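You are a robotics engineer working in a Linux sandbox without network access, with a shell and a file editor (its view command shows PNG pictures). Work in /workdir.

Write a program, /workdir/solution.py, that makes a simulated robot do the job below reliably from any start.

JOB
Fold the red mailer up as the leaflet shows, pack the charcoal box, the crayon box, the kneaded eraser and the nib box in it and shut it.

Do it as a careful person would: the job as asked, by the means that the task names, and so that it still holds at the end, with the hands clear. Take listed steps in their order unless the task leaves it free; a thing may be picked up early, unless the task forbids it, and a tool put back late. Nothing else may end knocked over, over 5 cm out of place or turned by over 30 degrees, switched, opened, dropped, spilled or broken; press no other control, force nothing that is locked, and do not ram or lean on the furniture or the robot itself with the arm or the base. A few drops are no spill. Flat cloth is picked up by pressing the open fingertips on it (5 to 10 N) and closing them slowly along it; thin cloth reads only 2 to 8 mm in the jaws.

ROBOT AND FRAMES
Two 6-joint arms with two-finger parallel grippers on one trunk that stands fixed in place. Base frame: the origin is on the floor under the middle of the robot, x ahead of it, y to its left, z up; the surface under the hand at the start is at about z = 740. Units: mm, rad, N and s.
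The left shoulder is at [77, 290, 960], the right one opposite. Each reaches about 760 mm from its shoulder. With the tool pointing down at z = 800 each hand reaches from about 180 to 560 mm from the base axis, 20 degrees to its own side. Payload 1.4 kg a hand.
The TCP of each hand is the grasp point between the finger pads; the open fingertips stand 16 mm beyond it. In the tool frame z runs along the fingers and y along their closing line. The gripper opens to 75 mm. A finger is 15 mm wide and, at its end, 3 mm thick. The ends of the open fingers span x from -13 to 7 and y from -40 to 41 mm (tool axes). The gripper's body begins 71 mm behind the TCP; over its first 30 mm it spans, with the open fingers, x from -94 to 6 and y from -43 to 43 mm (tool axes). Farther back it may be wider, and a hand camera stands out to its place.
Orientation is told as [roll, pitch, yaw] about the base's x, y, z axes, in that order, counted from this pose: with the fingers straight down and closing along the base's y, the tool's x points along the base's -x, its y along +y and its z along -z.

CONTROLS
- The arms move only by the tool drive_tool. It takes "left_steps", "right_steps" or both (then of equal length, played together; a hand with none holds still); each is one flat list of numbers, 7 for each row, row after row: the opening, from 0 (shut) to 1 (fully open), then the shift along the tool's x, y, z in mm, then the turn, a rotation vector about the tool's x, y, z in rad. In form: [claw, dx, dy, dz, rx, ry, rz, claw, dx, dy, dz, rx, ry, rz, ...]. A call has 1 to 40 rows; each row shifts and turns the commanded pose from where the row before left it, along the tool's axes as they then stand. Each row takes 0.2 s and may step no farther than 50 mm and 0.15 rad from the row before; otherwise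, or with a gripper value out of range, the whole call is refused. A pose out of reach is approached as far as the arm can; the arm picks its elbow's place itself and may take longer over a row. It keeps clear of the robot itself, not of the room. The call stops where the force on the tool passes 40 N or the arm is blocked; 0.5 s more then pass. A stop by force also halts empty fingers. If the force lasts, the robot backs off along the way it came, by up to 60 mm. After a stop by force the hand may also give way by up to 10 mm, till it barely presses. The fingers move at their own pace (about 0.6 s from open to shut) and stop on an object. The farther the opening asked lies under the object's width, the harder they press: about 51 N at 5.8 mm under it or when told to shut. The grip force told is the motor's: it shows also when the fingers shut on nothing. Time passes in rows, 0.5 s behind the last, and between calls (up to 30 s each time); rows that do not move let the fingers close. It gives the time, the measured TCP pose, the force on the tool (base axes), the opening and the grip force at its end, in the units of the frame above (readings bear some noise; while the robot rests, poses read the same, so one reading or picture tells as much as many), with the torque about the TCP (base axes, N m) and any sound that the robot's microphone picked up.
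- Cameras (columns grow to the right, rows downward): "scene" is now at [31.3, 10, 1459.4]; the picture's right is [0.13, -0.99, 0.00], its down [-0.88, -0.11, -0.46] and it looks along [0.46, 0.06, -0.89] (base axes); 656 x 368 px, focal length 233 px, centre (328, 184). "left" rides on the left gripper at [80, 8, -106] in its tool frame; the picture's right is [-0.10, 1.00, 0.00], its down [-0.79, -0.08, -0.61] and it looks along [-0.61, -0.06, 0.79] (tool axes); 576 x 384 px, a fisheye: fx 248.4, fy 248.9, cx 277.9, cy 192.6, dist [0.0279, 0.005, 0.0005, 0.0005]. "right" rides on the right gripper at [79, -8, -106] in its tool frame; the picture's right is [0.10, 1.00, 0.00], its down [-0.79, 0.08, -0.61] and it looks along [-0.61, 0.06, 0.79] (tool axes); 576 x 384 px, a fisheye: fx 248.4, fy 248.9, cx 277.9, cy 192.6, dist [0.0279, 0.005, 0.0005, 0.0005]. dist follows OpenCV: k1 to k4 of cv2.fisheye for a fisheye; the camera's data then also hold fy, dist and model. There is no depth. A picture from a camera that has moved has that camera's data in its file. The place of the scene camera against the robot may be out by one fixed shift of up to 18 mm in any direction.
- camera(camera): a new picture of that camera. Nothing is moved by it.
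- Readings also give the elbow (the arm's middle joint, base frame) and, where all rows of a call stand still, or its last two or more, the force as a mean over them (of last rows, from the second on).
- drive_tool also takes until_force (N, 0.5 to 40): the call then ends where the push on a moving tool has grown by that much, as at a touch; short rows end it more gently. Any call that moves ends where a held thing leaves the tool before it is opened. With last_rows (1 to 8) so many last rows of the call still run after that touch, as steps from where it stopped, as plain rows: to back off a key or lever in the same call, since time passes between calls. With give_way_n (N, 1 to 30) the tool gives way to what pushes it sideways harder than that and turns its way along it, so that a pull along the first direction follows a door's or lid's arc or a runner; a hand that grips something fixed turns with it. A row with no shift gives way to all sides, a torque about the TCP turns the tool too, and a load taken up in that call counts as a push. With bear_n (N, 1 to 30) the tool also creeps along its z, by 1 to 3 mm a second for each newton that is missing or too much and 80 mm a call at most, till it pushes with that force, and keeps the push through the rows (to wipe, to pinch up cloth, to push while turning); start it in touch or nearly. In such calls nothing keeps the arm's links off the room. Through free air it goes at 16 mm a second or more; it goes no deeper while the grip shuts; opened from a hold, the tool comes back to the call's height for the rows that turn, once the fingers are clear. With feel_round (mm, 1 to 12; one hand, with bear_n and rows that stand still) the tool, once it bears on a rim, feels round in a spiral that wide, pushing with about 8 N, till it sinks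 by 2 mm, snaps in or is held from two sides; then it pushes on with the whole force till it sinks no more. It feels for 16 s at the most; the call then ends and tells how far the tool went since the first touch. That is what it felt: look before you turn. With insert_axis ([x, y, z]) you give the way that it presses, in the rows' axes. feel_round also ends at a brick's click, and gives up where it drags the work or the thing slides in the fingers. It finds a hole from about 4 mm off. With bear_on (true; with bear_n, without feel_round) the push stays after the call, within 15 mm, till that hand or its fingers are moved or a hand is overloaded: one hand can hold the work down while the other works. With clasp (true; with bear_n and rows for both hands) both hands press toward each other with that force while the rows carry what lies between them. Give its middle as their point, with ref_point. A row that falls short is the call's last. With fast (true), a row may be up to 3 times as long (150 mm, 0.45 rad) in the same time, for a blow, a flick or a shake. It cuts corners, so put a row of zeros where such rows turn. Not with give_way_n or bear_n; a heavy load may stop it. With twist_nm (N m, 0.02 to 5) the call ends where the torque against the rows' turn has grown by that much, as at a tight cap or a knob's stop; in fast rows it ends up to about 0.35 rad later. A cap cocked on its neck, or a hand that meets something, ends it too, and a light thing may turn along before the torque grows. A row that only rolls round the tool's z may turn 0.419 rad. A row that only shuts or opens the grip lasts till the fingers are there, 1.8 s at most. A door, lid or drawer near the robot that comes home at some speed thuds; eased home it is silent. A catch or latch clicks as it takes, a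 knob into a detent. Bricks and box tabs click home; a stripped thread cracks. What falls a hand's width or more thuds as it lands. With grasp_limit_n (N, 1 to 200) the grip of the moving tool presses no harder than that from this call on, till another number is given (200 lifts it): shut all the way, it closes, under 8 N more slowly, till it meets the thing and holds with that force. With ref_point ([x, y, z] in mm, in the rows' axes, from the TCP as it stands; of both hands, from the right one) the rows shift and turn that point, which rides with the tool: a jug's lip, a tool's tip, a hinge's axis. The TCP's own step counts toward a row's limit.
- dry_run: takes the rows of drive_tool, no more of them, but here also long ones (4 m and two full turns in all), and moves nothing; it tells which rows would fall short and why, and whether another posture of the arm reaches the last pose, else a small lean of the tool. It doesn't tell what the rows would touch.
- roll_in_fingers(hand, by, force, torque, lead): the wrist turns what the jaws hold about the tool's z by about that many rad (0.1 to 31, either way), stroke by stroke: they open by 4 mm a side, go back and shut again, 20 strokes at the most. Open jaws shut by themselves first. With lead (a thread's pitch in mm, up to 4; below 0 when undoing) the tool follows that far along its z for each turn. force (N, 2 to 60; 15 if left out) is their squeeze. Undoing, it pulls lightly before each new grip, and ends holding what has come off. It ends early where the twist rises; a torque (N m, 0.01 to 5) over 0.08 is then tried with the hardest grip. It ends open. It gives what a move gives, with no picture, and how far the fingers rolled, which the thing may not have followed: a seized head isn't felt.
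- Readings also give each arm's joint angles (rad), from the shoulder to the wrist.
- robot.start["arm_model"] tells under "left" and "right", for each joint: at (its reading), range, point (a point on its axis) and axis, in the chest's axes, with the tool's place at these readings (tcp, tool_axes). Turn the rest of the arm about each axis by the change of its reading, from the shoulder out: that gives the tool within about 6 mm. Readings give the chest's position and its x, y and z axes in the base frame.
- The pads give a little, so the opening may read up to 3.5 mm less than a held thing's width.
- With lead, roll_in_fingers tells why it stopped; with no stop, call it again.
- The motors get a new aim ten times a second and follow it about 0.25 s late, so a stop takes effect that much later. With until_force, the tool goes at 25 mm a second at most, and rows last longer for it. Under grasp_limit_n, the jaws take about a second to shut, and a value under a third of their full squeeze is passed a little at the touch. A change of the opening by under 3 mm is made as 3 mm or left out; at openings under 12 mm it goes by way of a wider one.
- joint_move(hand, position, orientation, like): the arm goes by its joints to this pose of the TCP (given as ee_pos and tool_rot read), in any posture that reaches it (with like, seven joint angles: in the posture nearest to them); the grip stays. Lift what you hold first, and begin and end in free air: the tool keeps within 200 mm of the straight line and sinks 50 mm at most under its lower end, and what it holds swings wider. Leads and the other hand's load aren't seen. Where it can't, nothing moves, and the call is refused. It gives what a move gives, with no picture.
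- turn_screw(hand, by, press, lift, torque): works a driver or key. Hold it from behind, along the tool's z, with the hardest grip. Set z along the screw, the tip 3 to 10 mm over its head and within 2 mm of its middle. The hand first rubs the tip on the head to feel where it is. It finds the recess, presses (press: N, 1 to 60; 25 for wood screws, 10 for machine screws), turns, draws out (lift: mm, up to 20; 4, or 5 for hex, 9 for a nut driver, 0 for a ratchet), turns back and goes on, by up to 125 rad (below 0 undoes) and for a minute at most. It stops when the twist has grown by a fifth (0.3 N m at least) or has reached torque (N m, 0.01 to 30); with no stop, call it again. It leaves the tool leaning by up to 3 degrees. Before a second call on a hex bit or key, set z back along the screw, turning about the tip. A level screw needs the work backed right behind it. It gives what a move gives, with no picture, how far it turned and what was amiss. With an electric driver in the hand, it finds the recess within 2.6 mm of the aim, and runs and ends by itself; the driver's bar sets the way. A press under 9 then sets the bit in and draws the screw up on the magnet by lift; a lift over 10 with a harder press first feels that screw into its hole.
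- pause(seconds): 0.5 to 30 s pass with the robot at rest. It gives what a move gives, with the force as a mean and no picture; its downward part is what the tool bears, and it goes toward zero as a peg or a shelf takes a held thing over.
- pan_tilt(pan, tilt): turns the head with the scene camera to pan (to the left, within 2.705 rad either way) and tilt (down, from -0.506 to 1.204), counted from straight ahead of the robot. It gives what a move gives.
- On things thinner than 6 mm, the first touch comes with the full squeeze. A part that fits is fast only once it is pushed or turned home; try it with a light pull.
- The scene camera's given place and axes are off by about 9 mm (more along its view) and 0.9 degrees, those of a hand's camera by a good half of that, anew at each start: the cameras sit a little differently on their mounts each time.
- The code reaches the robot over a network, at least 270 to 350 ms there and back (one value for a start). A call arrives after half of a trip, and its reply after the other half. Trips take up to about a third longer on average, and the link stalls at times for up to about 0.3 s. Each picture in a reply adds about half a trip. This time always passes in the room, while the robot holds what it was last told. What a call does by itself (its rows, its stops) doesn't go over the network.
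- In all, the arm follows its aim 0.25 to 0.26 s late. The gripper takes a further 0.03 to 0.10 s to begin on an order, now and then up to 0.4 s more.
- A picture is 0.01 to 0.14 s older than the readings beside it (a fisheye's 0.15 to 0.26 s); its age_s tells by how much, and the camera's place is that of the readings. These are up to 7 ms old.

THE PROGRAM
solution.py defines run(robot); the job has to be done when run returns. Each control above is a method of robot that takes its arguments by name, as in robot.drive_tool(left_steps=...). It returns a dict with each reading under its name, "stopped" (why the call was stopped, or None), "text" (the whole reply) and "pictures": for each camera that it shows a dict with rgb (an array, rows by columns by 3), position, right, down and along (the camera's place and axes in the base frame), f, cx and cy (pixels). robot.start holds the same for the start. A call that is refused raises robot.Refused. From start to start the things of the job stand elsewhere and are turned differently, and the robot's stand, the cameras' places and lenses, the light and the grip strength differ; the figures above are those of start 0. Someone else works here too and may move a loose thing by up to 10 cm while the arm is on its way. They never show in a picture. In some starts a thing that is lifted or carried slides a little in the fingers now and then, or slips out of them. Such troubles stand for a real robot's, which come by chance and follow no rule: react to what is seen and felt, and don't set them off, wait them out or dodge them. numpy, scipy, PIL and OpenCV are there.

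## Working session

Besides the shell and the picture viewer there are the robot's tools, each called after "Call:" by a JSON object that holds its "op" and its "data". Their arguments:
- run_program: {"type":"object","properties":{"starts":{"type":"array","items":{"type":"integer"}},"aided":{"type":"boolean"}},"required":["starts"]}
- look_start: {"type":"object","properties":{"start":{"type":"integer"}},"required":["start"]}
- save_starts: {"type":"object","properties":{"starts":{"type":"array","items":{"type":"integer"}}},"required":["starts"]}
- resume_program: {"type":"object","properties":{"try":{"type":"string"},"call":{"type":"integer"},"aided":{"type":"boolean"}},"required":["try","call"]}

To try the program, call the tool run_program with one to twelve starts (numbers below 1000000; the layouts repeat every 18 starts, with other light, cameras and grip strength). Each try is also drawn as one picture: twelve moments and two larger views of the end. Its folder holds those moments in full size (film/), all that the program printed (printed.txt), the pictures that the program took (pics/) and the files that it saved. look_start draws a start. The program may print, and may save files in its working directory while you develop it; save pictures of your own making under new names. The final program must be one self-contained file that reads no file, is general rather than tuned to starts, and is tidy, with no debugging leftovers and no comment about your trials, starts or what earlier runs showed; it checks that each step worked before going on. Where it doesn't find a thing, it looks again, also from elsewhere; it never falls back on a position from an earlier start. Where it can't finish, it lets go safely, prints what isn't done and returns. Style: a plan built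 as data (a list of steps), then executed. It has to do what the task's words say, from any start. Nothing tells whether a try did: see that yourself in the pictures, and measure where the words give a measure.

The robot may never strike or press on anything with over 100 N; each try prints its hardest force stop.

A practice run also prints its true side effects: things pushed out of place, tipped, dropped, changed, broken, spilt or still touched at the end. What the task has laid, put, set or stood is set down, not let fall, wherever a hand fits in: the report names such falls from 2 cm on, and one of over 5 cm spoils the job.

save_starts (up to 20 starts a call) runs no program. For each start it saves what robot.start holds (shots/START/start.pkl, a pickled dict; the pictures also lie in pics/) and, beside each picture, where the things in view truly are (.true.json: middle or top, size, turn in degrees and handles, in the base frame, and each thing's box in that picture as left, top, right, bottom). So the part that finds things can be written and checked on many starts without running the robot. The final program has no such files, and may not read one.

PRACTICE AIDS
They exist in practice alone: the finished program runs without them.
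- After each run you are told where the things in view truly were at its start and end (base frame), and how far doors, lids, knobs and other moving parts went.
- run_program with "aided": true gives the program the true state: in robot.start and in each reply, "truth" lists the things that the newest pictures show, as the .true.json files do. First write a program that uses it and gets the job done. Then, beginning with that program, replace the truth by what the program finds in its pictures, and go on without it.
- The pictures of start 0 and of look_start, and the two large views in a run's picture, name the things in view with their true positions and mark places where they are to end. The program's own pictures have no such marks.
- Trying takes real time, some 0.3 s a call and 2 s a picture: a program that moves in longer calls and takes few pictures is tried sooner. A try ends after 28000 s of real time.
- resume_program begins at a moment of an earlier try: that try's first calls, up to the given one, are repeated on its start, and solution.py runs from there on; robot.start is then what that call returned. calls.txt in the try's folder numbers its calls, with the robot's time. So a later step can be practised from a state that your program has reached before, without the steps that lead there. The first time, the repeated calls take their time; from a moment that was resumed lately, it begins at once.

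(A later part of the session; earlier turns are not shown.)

```bash
cd /workdir && cat src/lid.py src/items.py src/plan.py
```

```text
def on_lid(job, lid):
    """Flat coordinates of the lid and its flaps -> the box's axes, with the lid at this angle."""
    return frames({**job.angles, 'lid': lid})['lid'] @ pose(None, -CARD / 2 * EZ)


def tip_tuck(job, s):
    """Pinches the tuck flap and folds it far over by laying the lid back under it."""
    hand, grip = WORKER[s], Grip(WORKER[s], 'tuck', (s * 50, 203.8), 45.6, s, 38)

    def way(lid, slope, depth=22.0, opening=0.0, share=0.0):
        return grip.way(slope - lid, depth, opening, 5 * share, 270 * share).carried(on_lid(job, lid))
    hold_front(job, s)
    lid = job.angles['lid']
    slope = np.clip(lid + job.angles['tuck'], 20, 60)
    job.travel({hand: [way(lid, slope, -25, 50), way(lid, slope, -5, 50)]}, 150)
    job.go(hand, way(lid, slope, opening=50), *[way(lid, slope)] * 3, speed=7)
    job.note('pinch', hand)
    job.go(hand, *[way(*np.array([lid, slope]) * (1 - t) + np.array([-68, 75]) * t, share=min(1, 3 * t))
                   for t in np.linspace(0.1, 1, 8)], *[way(-68, 75, share=1)] * 15, speed=7)
    job.note('tipped', hand, *HANDS)
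    job.go(hand, way(-50, 66, share=0.4), way(-30, 55), way(-8, 70), speed=8)
    job.note('back', hand, *HANDS)
    job.angles.update(lid=-27, tuck=80)
    job.go(hand, way(-27, 53), *[way(-27, 53, opening=40)] * 2, way(-27, 53, -25, 40),
           way(-27, 53, -25, 40).but([s * 90, 0, -10]), speed=14)
    job.look('lid', 'tuck')


def tip_wing(job, s):
    """Pinches a wing of the lid and turns it to the front."""
    hand, name = WORKER[s], 'wing' + TAG[s]
    grip = Grip(hand, name, (s * 86.9, 156), 43.1, s, -10)

    def way(angle, depth=14.0, opening=0.0, torque=0.0):
        return grip.way(angle, depth, opening, torque=torque).carried(on_lid(job, job.angles['lid']))
    start = max(12.0, job.angles[name])
    job.travel({hand: [way(start, -30, 50).but(-40 * EY), way(start, -25, 50), way(start, -5, 50)]}, 100)
    job.go(hand, way(start, opening=50), *[way(start)] * 3, speed=7)
    job.note('pinch', hand)
    job.go(hand, *[way(angle, torque=100) for angle in np.linspace(start + 15, 100, 5)], *[way(100, torque=100)] * 8, speed=8)
    job.note('tipped', hand)
    job.angles[name] = 54
    job.go(hand, way(54), *[way(54, opening=40)] * 2, way(54, -30, 40), speed=12)


def fold_wing(job, s):
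    hand, name = WORKER[s], 'wing' + TAG[s]

    def way(angle, share=1.0, radius=31.0):
        T = frames({**job.angles, 'lid': job.angles['lid'] - share * np.interp(angle, (90, 160), (0, 12)), name: angle})[name]
        azimuth = np.interp(angle, (30, 90, 165), (12, 28, 64))
        R = tool(swung(swung(s * EX, -EY, azimuth), EZ, 20), swung(s * EX, -EY, azimuth + 90))
        return Way(R, apply(T, (s * (86.9 + radius), 152, -CARD / 2)), 0, share * 85 / radius * T[:3, 2], CORNER)
    hold_front(job, s)
    if job.angles[name] < 40:
        tip_wing(job, s)
    rest = job.angles[name]
    start = way(rest - 30, 0)
    job.travel({hand: [start.but([s * 35, -25, 0]), start.but(25 * s * EX), start]})
    job.go(hand, *[way(rest + t * (168 - rest), min(1, 2 * t)) for t in np.linspace(0, 1, 9)], *[way(168)] * 20, speed=8)
    job.angles[name] = 165
    job.note('wing', hand, hand, 'scene')
    job.angles[name] = 92
    job.go(hand, way(130, 0.5), way(100, 0.1), way(65, 0), way(65, 0).but([s * 40, -20, 0]), speed=10)
    job.look('lid', name)


def hold_side(job, s):
    """Bears down on the top of a side wall."""
    R = leaning(s, 36, 28)
    way = Way(R, (s * 95.5, -30, 56), 0, -18 * EZ, fingertip(R, -EZ, 0, 2.5))
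    job.travel({WORKER[s]: [way.free([s * 30, 0, 35]), way.free(12 * EZ)]}, 80)
    job.go(WORKER[s], way.free(-2 * EZ), way, speed=4)
    job.note('hold', WORKER[s])


def shut(job, s):
    """One fingertip pulls the lid over, the other squeezes the tuck flap in and leads it down behind the front wall."""
    set_straight(job)
    hold_side(job, -s)
    hand, rest = WORKER[s], job.angles['lid']

    def moment(lid):
        return np.interp(lid - rest, (0, 3, 30, 60), (0, 40, 170, 220))

    def pull(lid, opening=74.0):
        R = tool(swung(EZ, -EY, np.interp(lid, (15, 45), (12, -2))), s * EX, np.interp(lid, (5, 45), (40, 10)))
        T = on_lid(job, lid)
        at = apply(T, (s * 15, 203.8, 0)) - np.interp(lid, (-10, 12), (22, 31)) * swung(EZ, -EY, max(lid, 12))
        return Way(R, at, opening, moment(lid) / np.interp(lid, (5, 20), (99, 68)) * T[:3, 2], fingertip(R, EY, opening, 0.7))

    def astride(lid, y, z, tilt, opening):
        R = tool(swung(EZ, -EY, tilt), s * EX, 10)
        return Way(R, (s * 15, y, z), opening, -moment(lid) / (51.6 - y - opening / 2) * EZ, fingertip(R, -EY, opening, 0.7))

    def squeeze(lid, tuck, reach):
        T = frames({**job.angles, 'lid': lid, 'tuck': tuck})
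        a, b = [apply(T[name], (0, 203.8 + y, -CARD / 2)) for name, y in (('tuck', reach), ('lid', -reach))]
        return astride(lid, a[1], a[2], lid + tuck / 2 - 90, 4 * round(np.linalg.norm(a - b) / 4 - 0.4))
    start = pull(rest).but(11 * EY)
    job.travel({hand: [start.but([s * 140, -12, 48]), start.but([0, -12, 48])]}, 150)
    job.go(hand, start, speed=15)
    job.note('touch', hand, *HANDS)
    for angles in ((rest, rest + 3, rest + 12, 0), (12, 25, 38, 51)):
        job.go(hand, *[pull(angle) for angle in angles], speed=6)
        job.note('lid%d' % angles[-1], hand, *HANDS)
    job.go(hand, *[pull(51, opening) for opening in (68, 62, 56, 52)],
           *[squeeze(*at) for at in np.linspace((49, 84, 32), (55, 118, 30), 10)], speed=3)
    job.note('squeezed', hand, *HANDS)
    job.go(hand, astride(62, -38, 74, 24, 32), astride(73, -42, 62, 24, 32), speed=4)
    job.note('in', hand, *HANDS)
    job.go(hand, astride(74, -48, 60, 21, 38), astride(76, -55, 60, 15, 45), speed=2)
    job.note('free', hand, *HANDS)
    job.go(hand, astride(84, -61, 58, 6, 45), astride(90, -65, 57, -2, 45), speed=1.5)
    job.note('down', hand, *HANDS)
    for press in (10, 20):
        job.go(hand, job.goal(hand).but(force=-press * EZ))
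        job.note('press', hand, *HANDS)
    job.let_up(hand, 40 * EZ)
    job.let_up(WORKER[-s], np.array([-s * 30, 0, 35]))
    job.angles.update(lid=90, tuck=88)
    job.look('lid', 'tuck')
SLOTS = {'kneaded eraser': -60.0, 'nib box': 63.0, 'charcoal box': -17.0, 'crayon box': 25.0}
ITEM_SQUEEZE, PACK_LEAN = 8.0, 39.0
PADS = np.array([2.0, 0.0, 11.0])


def footprint(name, margin=0.0):
    x, y = np.array(ITEMS[name]) / 2 + margin
    return block((-x, 0, x), (-y, 0, y), [0])


def gap_to(name, place, points):
    """How far the nearest of some points is from an item."""
    half = np.r_[ITEMS[name], ITEM_HEIGHT] / 2
    return np.linalg.norm(np.maximum(np.abs(apply(inv(place), points) - half * EZ) - half, 0), axis=-1).min()


def grasps(job, name, place, leans, stretch=False):
    """Ways to hold an item, in its own axes, as (merit, hand, way); with stretch, also awkward ones."""
    length, width = ITEMS[name]
    sides = [(s * EX, width, length) for s in (-1, 1)] + [(s * EY, length, width) for s in (-1, 1) if stretch]
    for hand, (camera, span, depth), lean, near in product(HANDS, sides, leans, (0, 1) if stretch else (0,)):
        way = Way(tool(EZ, camera, lean), 9.5 * EZ + near * (depth / 2 - 7) * camera, min(75.0, span + 22), point=PADS)
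        tips = apply(place @ way.pose, TIP + block((-8, 8), (-way.opening / 2 - 3, way.opening / 2 + 3), [0]))
        if span < 72 and all(gap_to(other, at, tips) > 3 for other, at in job.items.items() if other != name):
            room = min(ease(hand, place @ way.but(z * EZ).pose) for z in (0, 35))
            yield min(room, 0.1 if span > 60 or near or lean > 48 else 0.4 if span > width else 0.5), hand, way


def packable(job, name, place):
    return max((room for room, _, _ in grasps(job, name, place, [PACK_LEAN])), default=-1.0)


def in_the_way(job, name, place, margin):
    """Whether an item there lies where the blank will sweep or the hands will work."""
    corners = apply(place, footprint(name, margin))
    middles = np.array([apply(box, MIDDLE) for box in slide(job.box, job.sideways())])
    return (np.linalg.norm(corners[:, None] - middles, axis=2).min() < 228
            or ((corners[:, 0] < middles[-1, 0] + 45) & (np.abs(corners[:, 1] + 35) < 305)).any())


def parking_spot(job, name, hand, way):
    options, start = [], job.items[name][:3, 3]
    for x, y in product(np.arange(job.near + 30, job.far - 60, 20), np.arange(-400, job.leftmost + 1, 20)):
        for yaw in np.radians([0, -30 * np.sign(y)]) if y * SIDE[hand] > 200 else ():
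            spot = on_table(x, y, yaw + np.pi * (way.R[0, 0] > 0.5))
            if in_the_way(job, name, spot, 10) or any(gap_to(other, at, apply(spot, footprint(name))) < 35
                                                      for other, at in job.items.items() if other != name):
                continue
            room = min(ease(hand, spot @ way.pose), packable(job, name, spot), 0.35)
            options.append((room - np.linalg.norm(spot[:3, 3] - start) / 3000, spot))
    return easiest(options)


def seek(job, name, views, reach=np.inf):
    """Notes where views show an item best, within reach of its last place; tells whether they do."""
    last = job.items[name][:2, 3] if name in job.items else np.zeros(2)
    low, high = np.maximum(last - reach, (190, -460)), np.minimum(last + reach, (job.far - 5, 460))
    merit, place = max((spot_item(view, name, low, high) for view in views), key=lambda match: match[0])
    job.tell('seek', name, [view.name for view in views], round(merit, 2), place_of(place).round(2))
    if merit > 0.6:
        job.items[name] = place
    return merit > 0.6


def find(job, name):
    """Finds an item near its last place, else anywhere, else from other points of view."""
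    if seek(job, name, job.views, 130 if name in job.items else np.inf):
        return
    for x, y in ((300, 420), (450, 330), (330, 200)):
        job.travel({hand: [Way(upright(toward_shoulder(hand, (x, y * SIDE[hand]))), (x, y * SIDE[hand], 170), 75)] * 2
                    for hand in HANDS}, 110, BENCH)
        if seek(job, name, [job.view(camera) for camera in ('scene', *HANDS)]):
            return job.home(*HANDS)
    raise Trouble('the %s is not to be seen' % name)


def find_items(job):
    for name in ITEMS:
        find(job, name)
    places = np.array([place[:3, 3] for place in job.items.values()])
    job.near = min(job.box[0, 3] - 70, job.far - 345, places[:, 0].min() - 15)
    job.leftmost = max(345.0, places[:, 1].max())


def pick(job, name, hand, way):
    """Takes an item off the table, after a look at it from just above."""
    was = job.items[name]
    job.travel({hand: [way.but(45 * EZ, opening=75)] * 2}, job.clear_height(), was)
    if not seek(job, name, [job.view(hand)], 25) or abs(job.items[name][:3, 0] @ was[:3, 0]) < 0.95:
        job.items[name] = was
        raise Trouble('the %s is not where it was' % name)
    place = job.items[name] = job.items[name] @ pose(turn(np.pi * EZ * (job.items[name][:3, 0] @ was[:3, 0] < 0)))
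    job.go(hand, way.but(22 * EZ), way, way, speed=10, frame=place)
    job.go(hand, *[way.but(opening=0)] * 6, frame=place, grasp_limit_n=ITEM_SQUEEZE)
    job.go(hand, way.but(22 * EZ, opening=0), speed=15, frame=place)


def holds(job, hand):
    return job.arms[hand].width > 18


def set_down(job, hand, way, place, spare, away):
    job.go(hand, way.but(6 * EZ, opening=0), way.but(-EZ, opening=0), way.but(-EZ, opening=0), speed=6, frame=place)
    opened = way.but(opening=job.arms[hand].width + spare)
    job.go(hand, opened, opened, opened.but(0.25 * away), opened.but(away), speed=15, frame=place, grasp_limit_n=200)


def misplaced(job):
    return [name for name, at in job.items.items() if in_the_way(job, name, at, 0) or packable(job, name, at) < 0.2]


def park(job):
    """Moves one item to where it is out of the way and handy to pack."""
    for name in misplaced(job):
        find(job, name)
    name, hand, way = easiest([(merit * (1 - abs(way.R[2, 0] + 0.5) / 10), (name, hand, way)) for name in misplaced(job)
                               for merit, hand, way in grasps(job, name, job.items[name], (0, 20, 35, 45, 51), True)], 0.0)
    spot = parking_spot(job, name, hand, way)
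    pick(job, name, hand, way)
    if holds(job, hand):
        job.travel({hand: [way.but(22 * EZ, opening=0)]}, 0, spot)
    if holds(job, hand):
        job.items[name] = spot
        set_down(job, hand, way, spot, 22, 50 * EZ)
    job.look()
    find(job, name)


def pack(job, name):
    """Carries an item over the front wall, in under the lid's flap, and sets it down in its place in the row."""
    set_straight(job)
    find(job, name)
    hand, way = easiest((merit, (hand, way)) for merit, hand, way in grasps(job, name, job.items[name], [PACK_LEAN]))
    x, held = SLOTS[name], way.but(opening=0)

    def place(y, z, pitch=0.0, x=x):
        R = turn(-0.004 * SLOTS[name] * EY) @ turn(np.radians(pitch) * EX) @ turn(-np.sign(way.R[0, 0]) * np.pi / 2 * EZ)
        return pose(R, (x, y, CARD + z + 0.06 * abs(SLOTS[name])))
    pick(job, name, hand, way)
    if holds(job, hand):
        job.travel({hand: [held.carried(place(-30, 25, x=-165 * SIDE[hand]))]})
    if holds(job, hand):
        job.go(hand, held.carried(place(-30, 66, 8, -150 * SIDE[hand])), held.carried(place(-25, 66, 8)))
        if holds(job, hand):
            job.go(hand, *[held.carried(place(*at)) for at in ((-2, 64, 8), (0, 35, 8), (3, 15, 4))], speed=12)
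        if holds(job, hand):
            set_down(job, hand, way, job.box @ place(4, 0), 5, 20 * EZ)
            job.packed.add(name)
            job.items[name] = job.box @ place(4, 0)
        free = way.but(opening=job.goal(hand).opening)
        job.go(hand, *[free.carried(place(*at)) for at in ((-12, 35, 6), (-30, 66, 8), (-30, 66, 8, -150 * SIDE[hand]))])
    job.look()
Step = namedtuple('Step', 'name act done tries')


def bent(crease, least):
    return lambda job: job.angles[crease] >= least


PLAN = [
    Step('find the mailer and measure the arms', measure_arms, lambda job: job.views, 3),
    Step('find the things to pack', find_items, lambda job: job.near is not None, 2),
    Step('make room', park, lambda job: not misplaced(job), 8),
    Step('slide the mailer round', drag, lambda job: job.lies_at(job.sideways(), 15, 7), 6),
    Step("lift the front wall's edge", pry_front, bent('front', 8), 3),
    Step("lift the lid's edge", pry_tuck, bent('tuck', 8), 3),
    Step('raise the back wall', raise_back, bent('back', 72), 3),
    Step('raise the front wall', raise_front, bent('front', 38), 3),
    Step('turn the front wall to the robot', turn_round, partial(can_hold, s=1), 4),
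    *[Step('fold the %s %s ear in' % (WORKER[s], wall), partial(fold_ear, s=s, wall=wall),
           bent(wall + ' ear' + TAG[s], 65), 3) for s in (1, -1) for wall in ('front', 'back')],
    *[Step('roll the %s wall in' % WORKER[s], partial(fold_side, s=s), lambda job, s=s: s in job.clicked, 1)
      for s in (-1, 1)],
    Step("fold the lid's tuck flap", partial(tip_tuck, s=1), bent('tuck', 68), 3),
    *[Step("fold the lid's %s wing" % WORKER[s], partial(fold_wing, s=s), bent('wing' + TAG[s], 83), 3) for s in (1, -1)],
    *[Step('pack the ' + name, partial(pack, name=name), lambda job, name=name: name in job.packed, 4) for name in SLOTS],
    Step('shut the lid', partial(shut, s=1), bent('lid', 79), 1),
]


def back_off(job):
    """Eases off, opens the jaws a little and draws both hands back along their fingers and to their sides."""
    for hand in sorted(HANDS, key=lambda hand: hand == job.holder):
        arm = job.arms[hand]
        way = arm.here(arm.goal.opening)
        opened = way.but(opening=arm.width + 20)
        with suppress(Trouble):
            job.move({hand: [way, opened, opened, opened.but(-45 * way.R[:, 2])]}, 10, grasp_limit_n=200)
        with suppress(Trouble):
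            job.home(hand)
    job.holder = None


def carry_out(job, step):
    """Tries a step till it is seen to be done; tells whether it is."""
    for _ in range(step.tries):
        if step.done(job):
            break
        job.begin(step)
        try:
            step.act(job)
        except Trouble as trouble:
            print('%s: %s' % (step.name, trouble))
            job.tell(traceback.format_exc()[-900:])
            back_off(job)
            if job.views:
                with suppress(Trouble):
                    job.look('front')
    return step.done(job)


def run(robot):
    job = Job(robot)
    for number, step in enumerate(PLAN):
        if not carry_out(job, step):
            back_off(job)
            print('Not done: ' + '; '.join(step.name for step in PLAN[number:]))
            return
    print('The mailer is folded, packed and shut.')
```

```bash
cd /workdir && cat src/eyes.py src/track.py src/spot.py
```

```text
def sample(image, pixels):
    if not len(pixels):
        return np.zeros(pixels.shape[:-1] + image.shape[2:], np.float32)
    flat = np.asarray(pixels, np.float32).reshape(len(pixels), -1, 2)
    return cv2.remap(image, flat, None, cv2.INTER_LINEAR).reshape(pixels.shape[:-1] + image.shape[2:])


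def slopes(f, x, steps):
    r = f(x)
    return r, np.column_stack([(f(x + d) - r) / s for d, s in zip(np.diag(steps), steps)])


def disc(radius):
    return cv2.getStructuringElement(cv2.MORPH_ELLIPSE, (2 * radius + 1, 2 * radius + 1))


def table_grid(xs, ys, height):
    return np.dstack([*np.meshgrid(xs, ys, indexing='ij'), np.full((len(xs), len(ys)), TABLE + height)])


class View:
    """A picture, its camera's true pose, and which of its pixels the robot does not hide."""

    def __init__(self, name, picture, camera):
        self.name, self.picture, self.camera = name, picture, camera
        self.rgb = picture['rgb'].astype(np.float32)
        r, g, b = cv2.split(self.rgb)
        self.redness = r - (g + b) / 2
        r, g, b = cv2.split(cv2.GaussianBlur(self.rgb, (0, 0), 0.8))
        self.red = ((r > 1.45 * g + 6) & (r > 1.35 * b + 6) & (g - b < 0.2 * (r - b) + 4)).astype(np.float32)
        self.reds = np.dstack([r - g, (r - g) / (r + g + 10)])
        rows, columns = np.indices(r.shape)
        rim = 278 if 'dist' in picture else np.inf
        self.clear = (np.hypot(columns - picture['cx'], rows - picture['cy']) < rim).astype(np.float32)

    def pixels(self, points):
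        return project(self.picture, apply(inv(self.camera), points))

    def turned(self, spin):
        other = copy.copy(self)
        other.camera = self.camera @ pose(turn(spin))
        return other

    def hide(self, parts, margin):
        mask = np.zeros(self.clear.shape, np.uint8)
        for part in parts:
            p = apply(inv(self.camera), (part[:, None] + part).reshape(-1, 3) / 2)
            p = p[p[:, 2] > 0.1 * np.linalg.norm(p, axis=1)]
            if len(p):
                cv2.fillConvexPoly(mask, cv2.convexHull(project(self.picture, p).round().astype(np.int32)), 1)
        self.clear *= 1 - cv2.dilate(mask, disc(margin))

    def at(self, image, points):
        return sample(image, self.pixels(points))

    def red_ends(self, pixels, normals, window):
        """For each pixel, the sharpest end of red along its outward normal, and whether there is one."""
        t = np.arange(-window - 3, window + 3.1, 0.25)
        profile = sample(self.redness, pixels[:, None] + t[None, :, None] * normals[:, None])
        fall = -4 * gaussian_filter1d(profile, 5, axis=1, order=1)[:, 12:-12]
        best = fall.argmax(1)
        found = pixels + (t[12:-12][best] - 0.25)[:, None] * normals
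        good = (fall.max(1) > 4) & (best > 0) & (best < fall.shape[1] - 1)
        return found, good & (sample(self.clear, found) > 0.99) & (sample(self.clear, pixels) > 0.99)


def with_lens(picture, lens):
    return dict(picture, cx=picture['cx'] + lens[0], cy=picture['cy'] + lens[1], f=picture['f'] + lens[2],
                fy=picture.get('fy', picture['f']) + lens[2])


def edge_normals(picture, points, ways):
    pixels = project(picture, points)
    d = project(picture, points + 0.5 * ways) - pixels
    return pixels, np.column_stack([-d[:, 1], d[:, 0]]) / np.maximum(np.linalg.norm(d, axis=1), 1e-9)[:, None]


class Shot:
    """A picture together with the arms' readings when it was taken."""

    def __init__(self, name, picture, arms):
        self.name, self.picture = name, picture
        self.states = {hand: (arm.q, arm.load(), arm.width) for hand, arm in arms.items()}
        if name in arms:
            self.mount = arms[name].mount
            self.states[name] = (joints(name, camera_pose(picture) @ inv(self.mount))[0], *self.states[name][1:])

    def camera(self, flaws):
        if self.name not in HANDS:
            return camera_pose(self.picture) @ twist(flaws)
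        return true_pose(self.name, flaws, *self.states[self.name][:2]) @ twist(flaws[24:30]) @ self.mount

    def view(self, flaws):
        own = flaws[self.name]
        view = View(self.name, with_lens(self.picture, own[30:]) if self.name in HANDS else self.picture, self.camera(own))
        for hand, (q, load, width) in self.states.items():
            parts = arm_parts(hand, true_pose(hand, flaws[hand], q, load), width)
            view.hide(parts[:13] if hand == self.name else parts, 7 if self.name in HANDS else 4)
        return view
SURVEY_XS, SURVEY_YS = np.arange(100.0, 900.0, 4.0), np.arange(-460.0, 460.0, 4.0)
WATCHED = ('front', 'back', 'lid', 'tuck', 'wing L', 'wing R')


def panel_poses(box, angles):
    return box @ np.array(list(frames(angles).values()))


def hits(panels, eye, points):
    """For each panel and each line from an eye to a point, how far along it they meet (1 is at the point)."""
    back = np.linalg.inv(panels)
    start, ways = back[:, :3, :3] @ eye + back[:, :3, 3], back[:, :3, :3] @ (points - eye).T
    t = -start[:, 2:] / (ways[:, 2] + 1e-9)
    x, y = [np.clip(start[:, i, None] + t * ways[:, i] + MAP_REACH + 0.5, 0, 2 * MAP_REACH).astype(int) for i in (0, 1)]
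    return np.where((PANEL_MAP[x, y] == 1 + np.arange(len(panels))[:, None]) & (t > 0), t, np.inf)


class Outline:
    """The mailer's edges that a view should show: where red ends, and cut edges that cross red card as stripes."""

    def __init__(self, view, panels):
        self.view, eye, own = view, view.camera[:3, 3], panels[RIM_PANEL]
        points, ways = [np.einsum('nij,nj->ni', own[:, :3, :3], v) for v in (RIM, RIM_WAYS)]
        points, face = points + own[:, :3, 3], own[:, :3, 2]
        distance = np.linalg.norm(eye - points, axis=1)
        toward = (eye - points) / distance[:, None]
        beyond = np.cross(ways, face)
        facing, edge_on = np.sign((face * toward).sum(1))[:, None], (beyond * toward).sum(1)
        ways, outward = ways * facing, np.cross(ways * facing, toward)
        across = np.linalg.norm(outward, axis=1) + 1e-9
        before = hits(panels, eye, points - 1.5 * beyond)
        before[RIM_PANEL, np.arange(len(RIM))] = np.inf
        beside = hits(panels, eye, points + 1.8 * outward / across[:, None]).min(0)
        stripe = np.isfinite(beside)
        points = points + CARD / 2 * facing * ~stripe[:, None] * face
        pixels, normals = edge_normals(view.picture, apply(inv(view.camera), points), ways @ view.camera[:3, :3])
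        keep = ((before.min(0) > 1) & (beside > 1 - 2.0 / distance) & (across > 0.3) & (distance > 110)
                & (toward @ view.camera[:3, 2] < -0.2) & (sample(view.clear, pixels) > 0.99)
                & (~stripe | (~RIM_CREASE & (edge_on > 0.3))))
        reach = 1.3 + stripe * view.picture['f'] * CARD / 2 * edge_on / across / distance
        self.probes = (reach[:, None] * np.where(stripe[:, None], [-1, 1, 0], [-1, -1, 1]))[keep]
        self.points, self.pixels, self.normals, self.panel = points[keep], pixels[keep], normals[keep], RIM_PANEL[keep]

    def response(self, offsets):
        """How much less red the picture is at each edge than beside it, at offsets along the edge's normal."""
        t = self.probes[:, None, :] + offsets[:, None]
        reds = sample(self.view.reds, self.pixels[:, None, None] + t[..., None] * self.normals[:, None, None])
        return reds[:, :, :2].min(2) - reds[:, :, 2]

    def borne_out(self):
        return np.clip(self.response(np.array([-0.8, 0.0, 0.8]))[..., 1].max(1) / 0.12, 0, 1)

    def offsets(self, window):
        """How far off each edge is found, in pixels, and whether it is found."""
        t = np.arange(-window, window + 0.1, 0.2)
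        fall, share = np.moveaxis(self.response(t), -1, 0)
        merit = fall * (share > 0.06) * (1 - 0.4 * (t / (window + 1)) ** 2)
        best = merit.argmax(1)
        return t[best], (merit.max(1) > 6) & (best > 0) & (best < len(t) - 1)

    def gradients(self):
        return np.column_stack([((self.view.pixels(self.points + 0.1 * e) - self.pixels) * self.normals).sum(1) / 0.1
                                for e in np.eye(3)])


def evidence(views, box, angles):
    """For each edge point that the views should show: how well they bear it out, and its panel's number."""
    panels = panel_poses(box, angles)
    outlines = [Outline(view, panels) for view in views]
    return np.concatenate([o.borne_out() for o in outlines]), np.concatenate([o.panel for o in outlines])


def covered(view, panels):
    """The red area, in square centimetres, that the panels cover in a view, less twice the area that is not red."""
    mask = np.zeros(view.red.shape, np.uint8)
    pixels = view.pixels(np.einsum('nij,nj->ni', panels[RIM_PANEL, :3, :3], RIM) + panels[RIM_PANEL, :3, 3])
    for k in range(len(panels)):
        cv2.fillPoly(mask, [pixels[RIM_PANEL == k].round().astype(np.int32)], 1)
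    scale = np.linalg.norm(view.camera[:3, 3] - panels[0, :3, 3]) / view.picture['f'] / 10
    return ((3 * view.red[mask > 0] - 2) * view.clear[mask > 0]).sum() * scale ** 2


def likeness(views, box, angles):
    return (evidence(views, box, angles)[0] - 0.4).sum() + 0.5 * sum(covered(v, panel_poses(box, angles)) for v in views)


def fit_mailer(views, box, angles, windows=(6, 4, 3, 2, 2)):
    """Refines the mailer's pose and creases; each camera may be turned a little, too."""
    n = len(NAMES) + 5
    spread = np.r_[0.01, 0.01, 0.1, 15, 15, 0.5, np.full(n - 6, np.radians(4)),
                   np.repeat([0.003 if view.name in HANDS else 0.001 for view in views], 3)]
    x = np.zeros(len(spread))

    def state():
        return (box @ twist(x[:6]), {**angles, **{name: angles[name] + np.degrees(d) for name, d in zip(NAMES[1:], x[6:n])}},
                [view.turned(spin) for view, spin in zip(views, x[n:].reshape(-1, 3))])
    for window in windows:
        now, creases, turned = state()
        panels, rows, wanted = panel_poses(now, creases), [], []
        axes = np.array([T[:3, :3] @ PANELS[name][2] for name, T in zip(NAMES, panels)])[1:]
        hinges = np.array([apply(T, PANELS[name][1]) for name, T in zip(NAMES, panels)])[1:]
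        for k, view in enumerate(turned):
            outline = Outline(view, panels)
            (off, found), g, p = outline.offsets(window if view.name in HANDS else 1 + window / 2), outline.gradients(), outline.points
            J = np.zeros((len(p), len(x)))
            J[:, :6] = np.hstack([np.cross(p - now[:3, 3], g) @ now[:3, :3], g @ now[:3, :3]])
            J[:, 6:n] = (np.cross(p[:, None] - hinges, g[:, None]) * axes).sum(2) * MOVED_BY[outline.panel]
            J[:, n + 3 * k:n + 3 * k + 3] = -np.cross(p - view.camera[:3, 3], g) @ view.camera[:3, :3]
            rows.append(J[found])
            wanted.append(off[found] + J[found] @ x)
        J, wanted = np.vstack(rows), np.concatenate(wanted)
        for scale in (window, window / 2, window / 3, window / 4):
            weighed = J.T / (1 + ((wanted - J @ x) / scale) ** 2) / 0.7 ** 2
            x = np.linalg.solve(weighed @ J + np.diag(spread ** -2.0), weighed @ wanted)
    return state()


def find_mailer(view, box, angles, turns):
    """The mailer's rough pose, from the patch of table that it covers with red, and how well that matches."""
    eye, options = view.camera[:3, 3], []
    signs = view.at((2 * view.red - 1) * view.clear, table_grid(SURVEY_XS, SURVEY_YS, CARD))
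    for yaw in place_of(box)[2] + np.radians(turns):
        shape = np.zeros((141, 141), np.uint8)
        for T, (*_, outline) in zip(panel_poses(on_table(*box[:2, 3], yaw), angles), PANELS.values()):
            sight = apply(T, outline) - eye
            patch = eye + sight * (TABLE + CARD - eye[2]) / sight[:, 2:] - box[:3, 3]
            cv2.fillPoly(shape, [(70 + patch[:, 1::-1] / 4).round().astype(np.int32)], 1)
        pattern = 2 * shape.astype(np.float32) - cv2.dilate(shape, disc(6))
        score = cv2.filter2D(signs, -1, pattern / np.abs(pattern).sum(), borderType=cv2.BORDER_CONSTANT)
        i, j = np.unravel_index(score.argmax(), score.shape)
        options.append((score[i, j], SURVEY_XS[i], SURVEY_YS[j], yaw))
    return on_table(*max(options)[1:]), max(options)[0]


def follow(views, box, angles, creases):
    """The mailer's state, with some creases sought over their whole range, and the share of its edges borne out."""
    angles, turned = dict(angles), views
    for _ in range(3 if creases else 2):
        for name in creases:
            angles = max(({**angles, name: a, name.replace('top', 'inner'): a}
                          for a in (np.arange(-55, 92, 2.0) if name == 'lid' else np.arange(-15, 112, 3.0))),
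                         key=lambda tried: likeness(turned, box, tried) - abs(tried[name] - angles[name]) / 40)
        fitted, found, turned = fit_mailer(views, box, angles)
        box = on_table(*place_of(fitted))
    angles.update({name: found[name] for name in (*WATCHED, *creases) if not name.startswith('top')})
    return evidence(turned, fitted, found)[0].mean(), box, angles


def track(views, box, angles, creases):
    """Follows the mailer from its last state; where that fits badly, seeks its place and all its creases anew."""
    best = follow(views, box, angles, creases)
    for sought, least in ((creases, 0.8), ([name for name in NAMES[1:] if not name.startswith('inner')], 0.72)):
        if best[0] < least:
            rough = find_mailer(views[0], box, angles, range(-40, 41, 4))[0]
            best = max([best] + [follow(views, at, angles, sought) for at in (rough, best[1])], key=lambda fit: fit[0])
    return best
ITEMS = {'kneaded eraser': (42.0, 32.0), 'nib box': (52.0, 26.0), 'charcoal box': (82.0, 32.0),
         'crayon box': (70.0, 30.0)}
ITEM_HEIGHT = 16.0
CONTRAST = {'kneaded eraser': 0.5, 'nib box': 0.35, 'charcoal box': 0.9, 'crayon box': 0.4}
PRINT = {'label': (0.46, -0.26, 0.10), 'brand': (0.24, 0.20, 0.38), 'above': (0.5, 0.14, 0.5), 'below': (0.5, -0.5, -0.3)}


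def tint(name, rgb):
    """How much each pixel has of an item's colour, from 0 to 1."""
    r, g, b = np.moveaxis(rgb / (rgb.sum(-1, keepdims=True) + 30), -1, 0)
    share = {'kneaded eraser': np.minimum(b - r, 1.5 * (b - g)) / 0.08 - 0.6,
             'nib box': np.minimum(g - r, g - b) / 0.05 - 0.5,
             'crayon box': np.minimum(r - g, g - b) / 0.04 - 0.8,
             'charcoal box': 2.4 - np.ptp([r, g, b], axis=0) / 0.04}[name]
    return np.clip(share, 0, 1)


def match_item(view, name, xs, ys, yaws, base=0.0):
    """The best match, on a grid of places, of an item's top with its white label: its merit and its pose."""
    step = xs[1] - xs[0]
    n = int(ITEMS[name][0] * 0.65 / step) + 1
    grid = table_grid(*[v[0] + step * np.arange(-n, len(v) + n) for v in (xs, ys)], base + ITEM_HEIGHT)
    rgb = view.at(view.rgb, grid)
    layers, options = np.dstack([np.log(rgb.min(2) + 25), tint(name, rgb), view.at(view.clear, grid)]), []
    for yaw in yaws:
        means = []
        for half, low, high in PRINT.values():
            corners = (block((-half, half), (low, high), [0])[[0, 1, 3, 2]] * (*ITEMS[name], 0)) @ turn(yaw * EZ).T
            patch = cv2.fillConvexPoly(np.zeros((8 * n + 4, 8 * n + 4), np.float32),
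                                       (corners[:, 1::-1] * 4 / step + 4 * n + 1.5).round().astype(np.int32), 1)
            patch = cv2.resize(patch, None, fx=0.25, fy=0.25, interpolation=cv2.INTER_AREA)
            means.append(cv2.filter2D(layers, -1, patch / patch.sum())[n:-n, n:-n])
        (label, brand, above, below), colour, clear = np.moveaxis(means, -1, 0)
        contrast = label - np.maximum(above, below) + 0.5 * (brand - above)
        merit = contrast / CONTRAST[name] * colour[2:].min(0) * (clear.min(0) > 0.97)
        i, j = np.unravel_index(merit.argmax(), merit.shape)
        options.append((merit[i, j], xs[i], ys[j], yaw))
    return max(options)[0], on_table(*max(options)[1:]) @ pose(None, base * EZ)


def spot_item(view, name, low, high, base=0.0):
    """An item's merit and pose within an area of the table."""
    _, rough = match_item(view, name, *[np.arange(a, b, 3.0) for a, b in zip(low, high)], np.radians(range(0, 360, 10)), base)
    x, y, yaw = place_of(rough)
    near, turns = np.arange(-9.0, 9.1), np.radians(np.arange(-12, 13, 2))
    return match_item(view, name, x + near, y + near, yaw + np.r_[turns, turns + np.pi], base)
```

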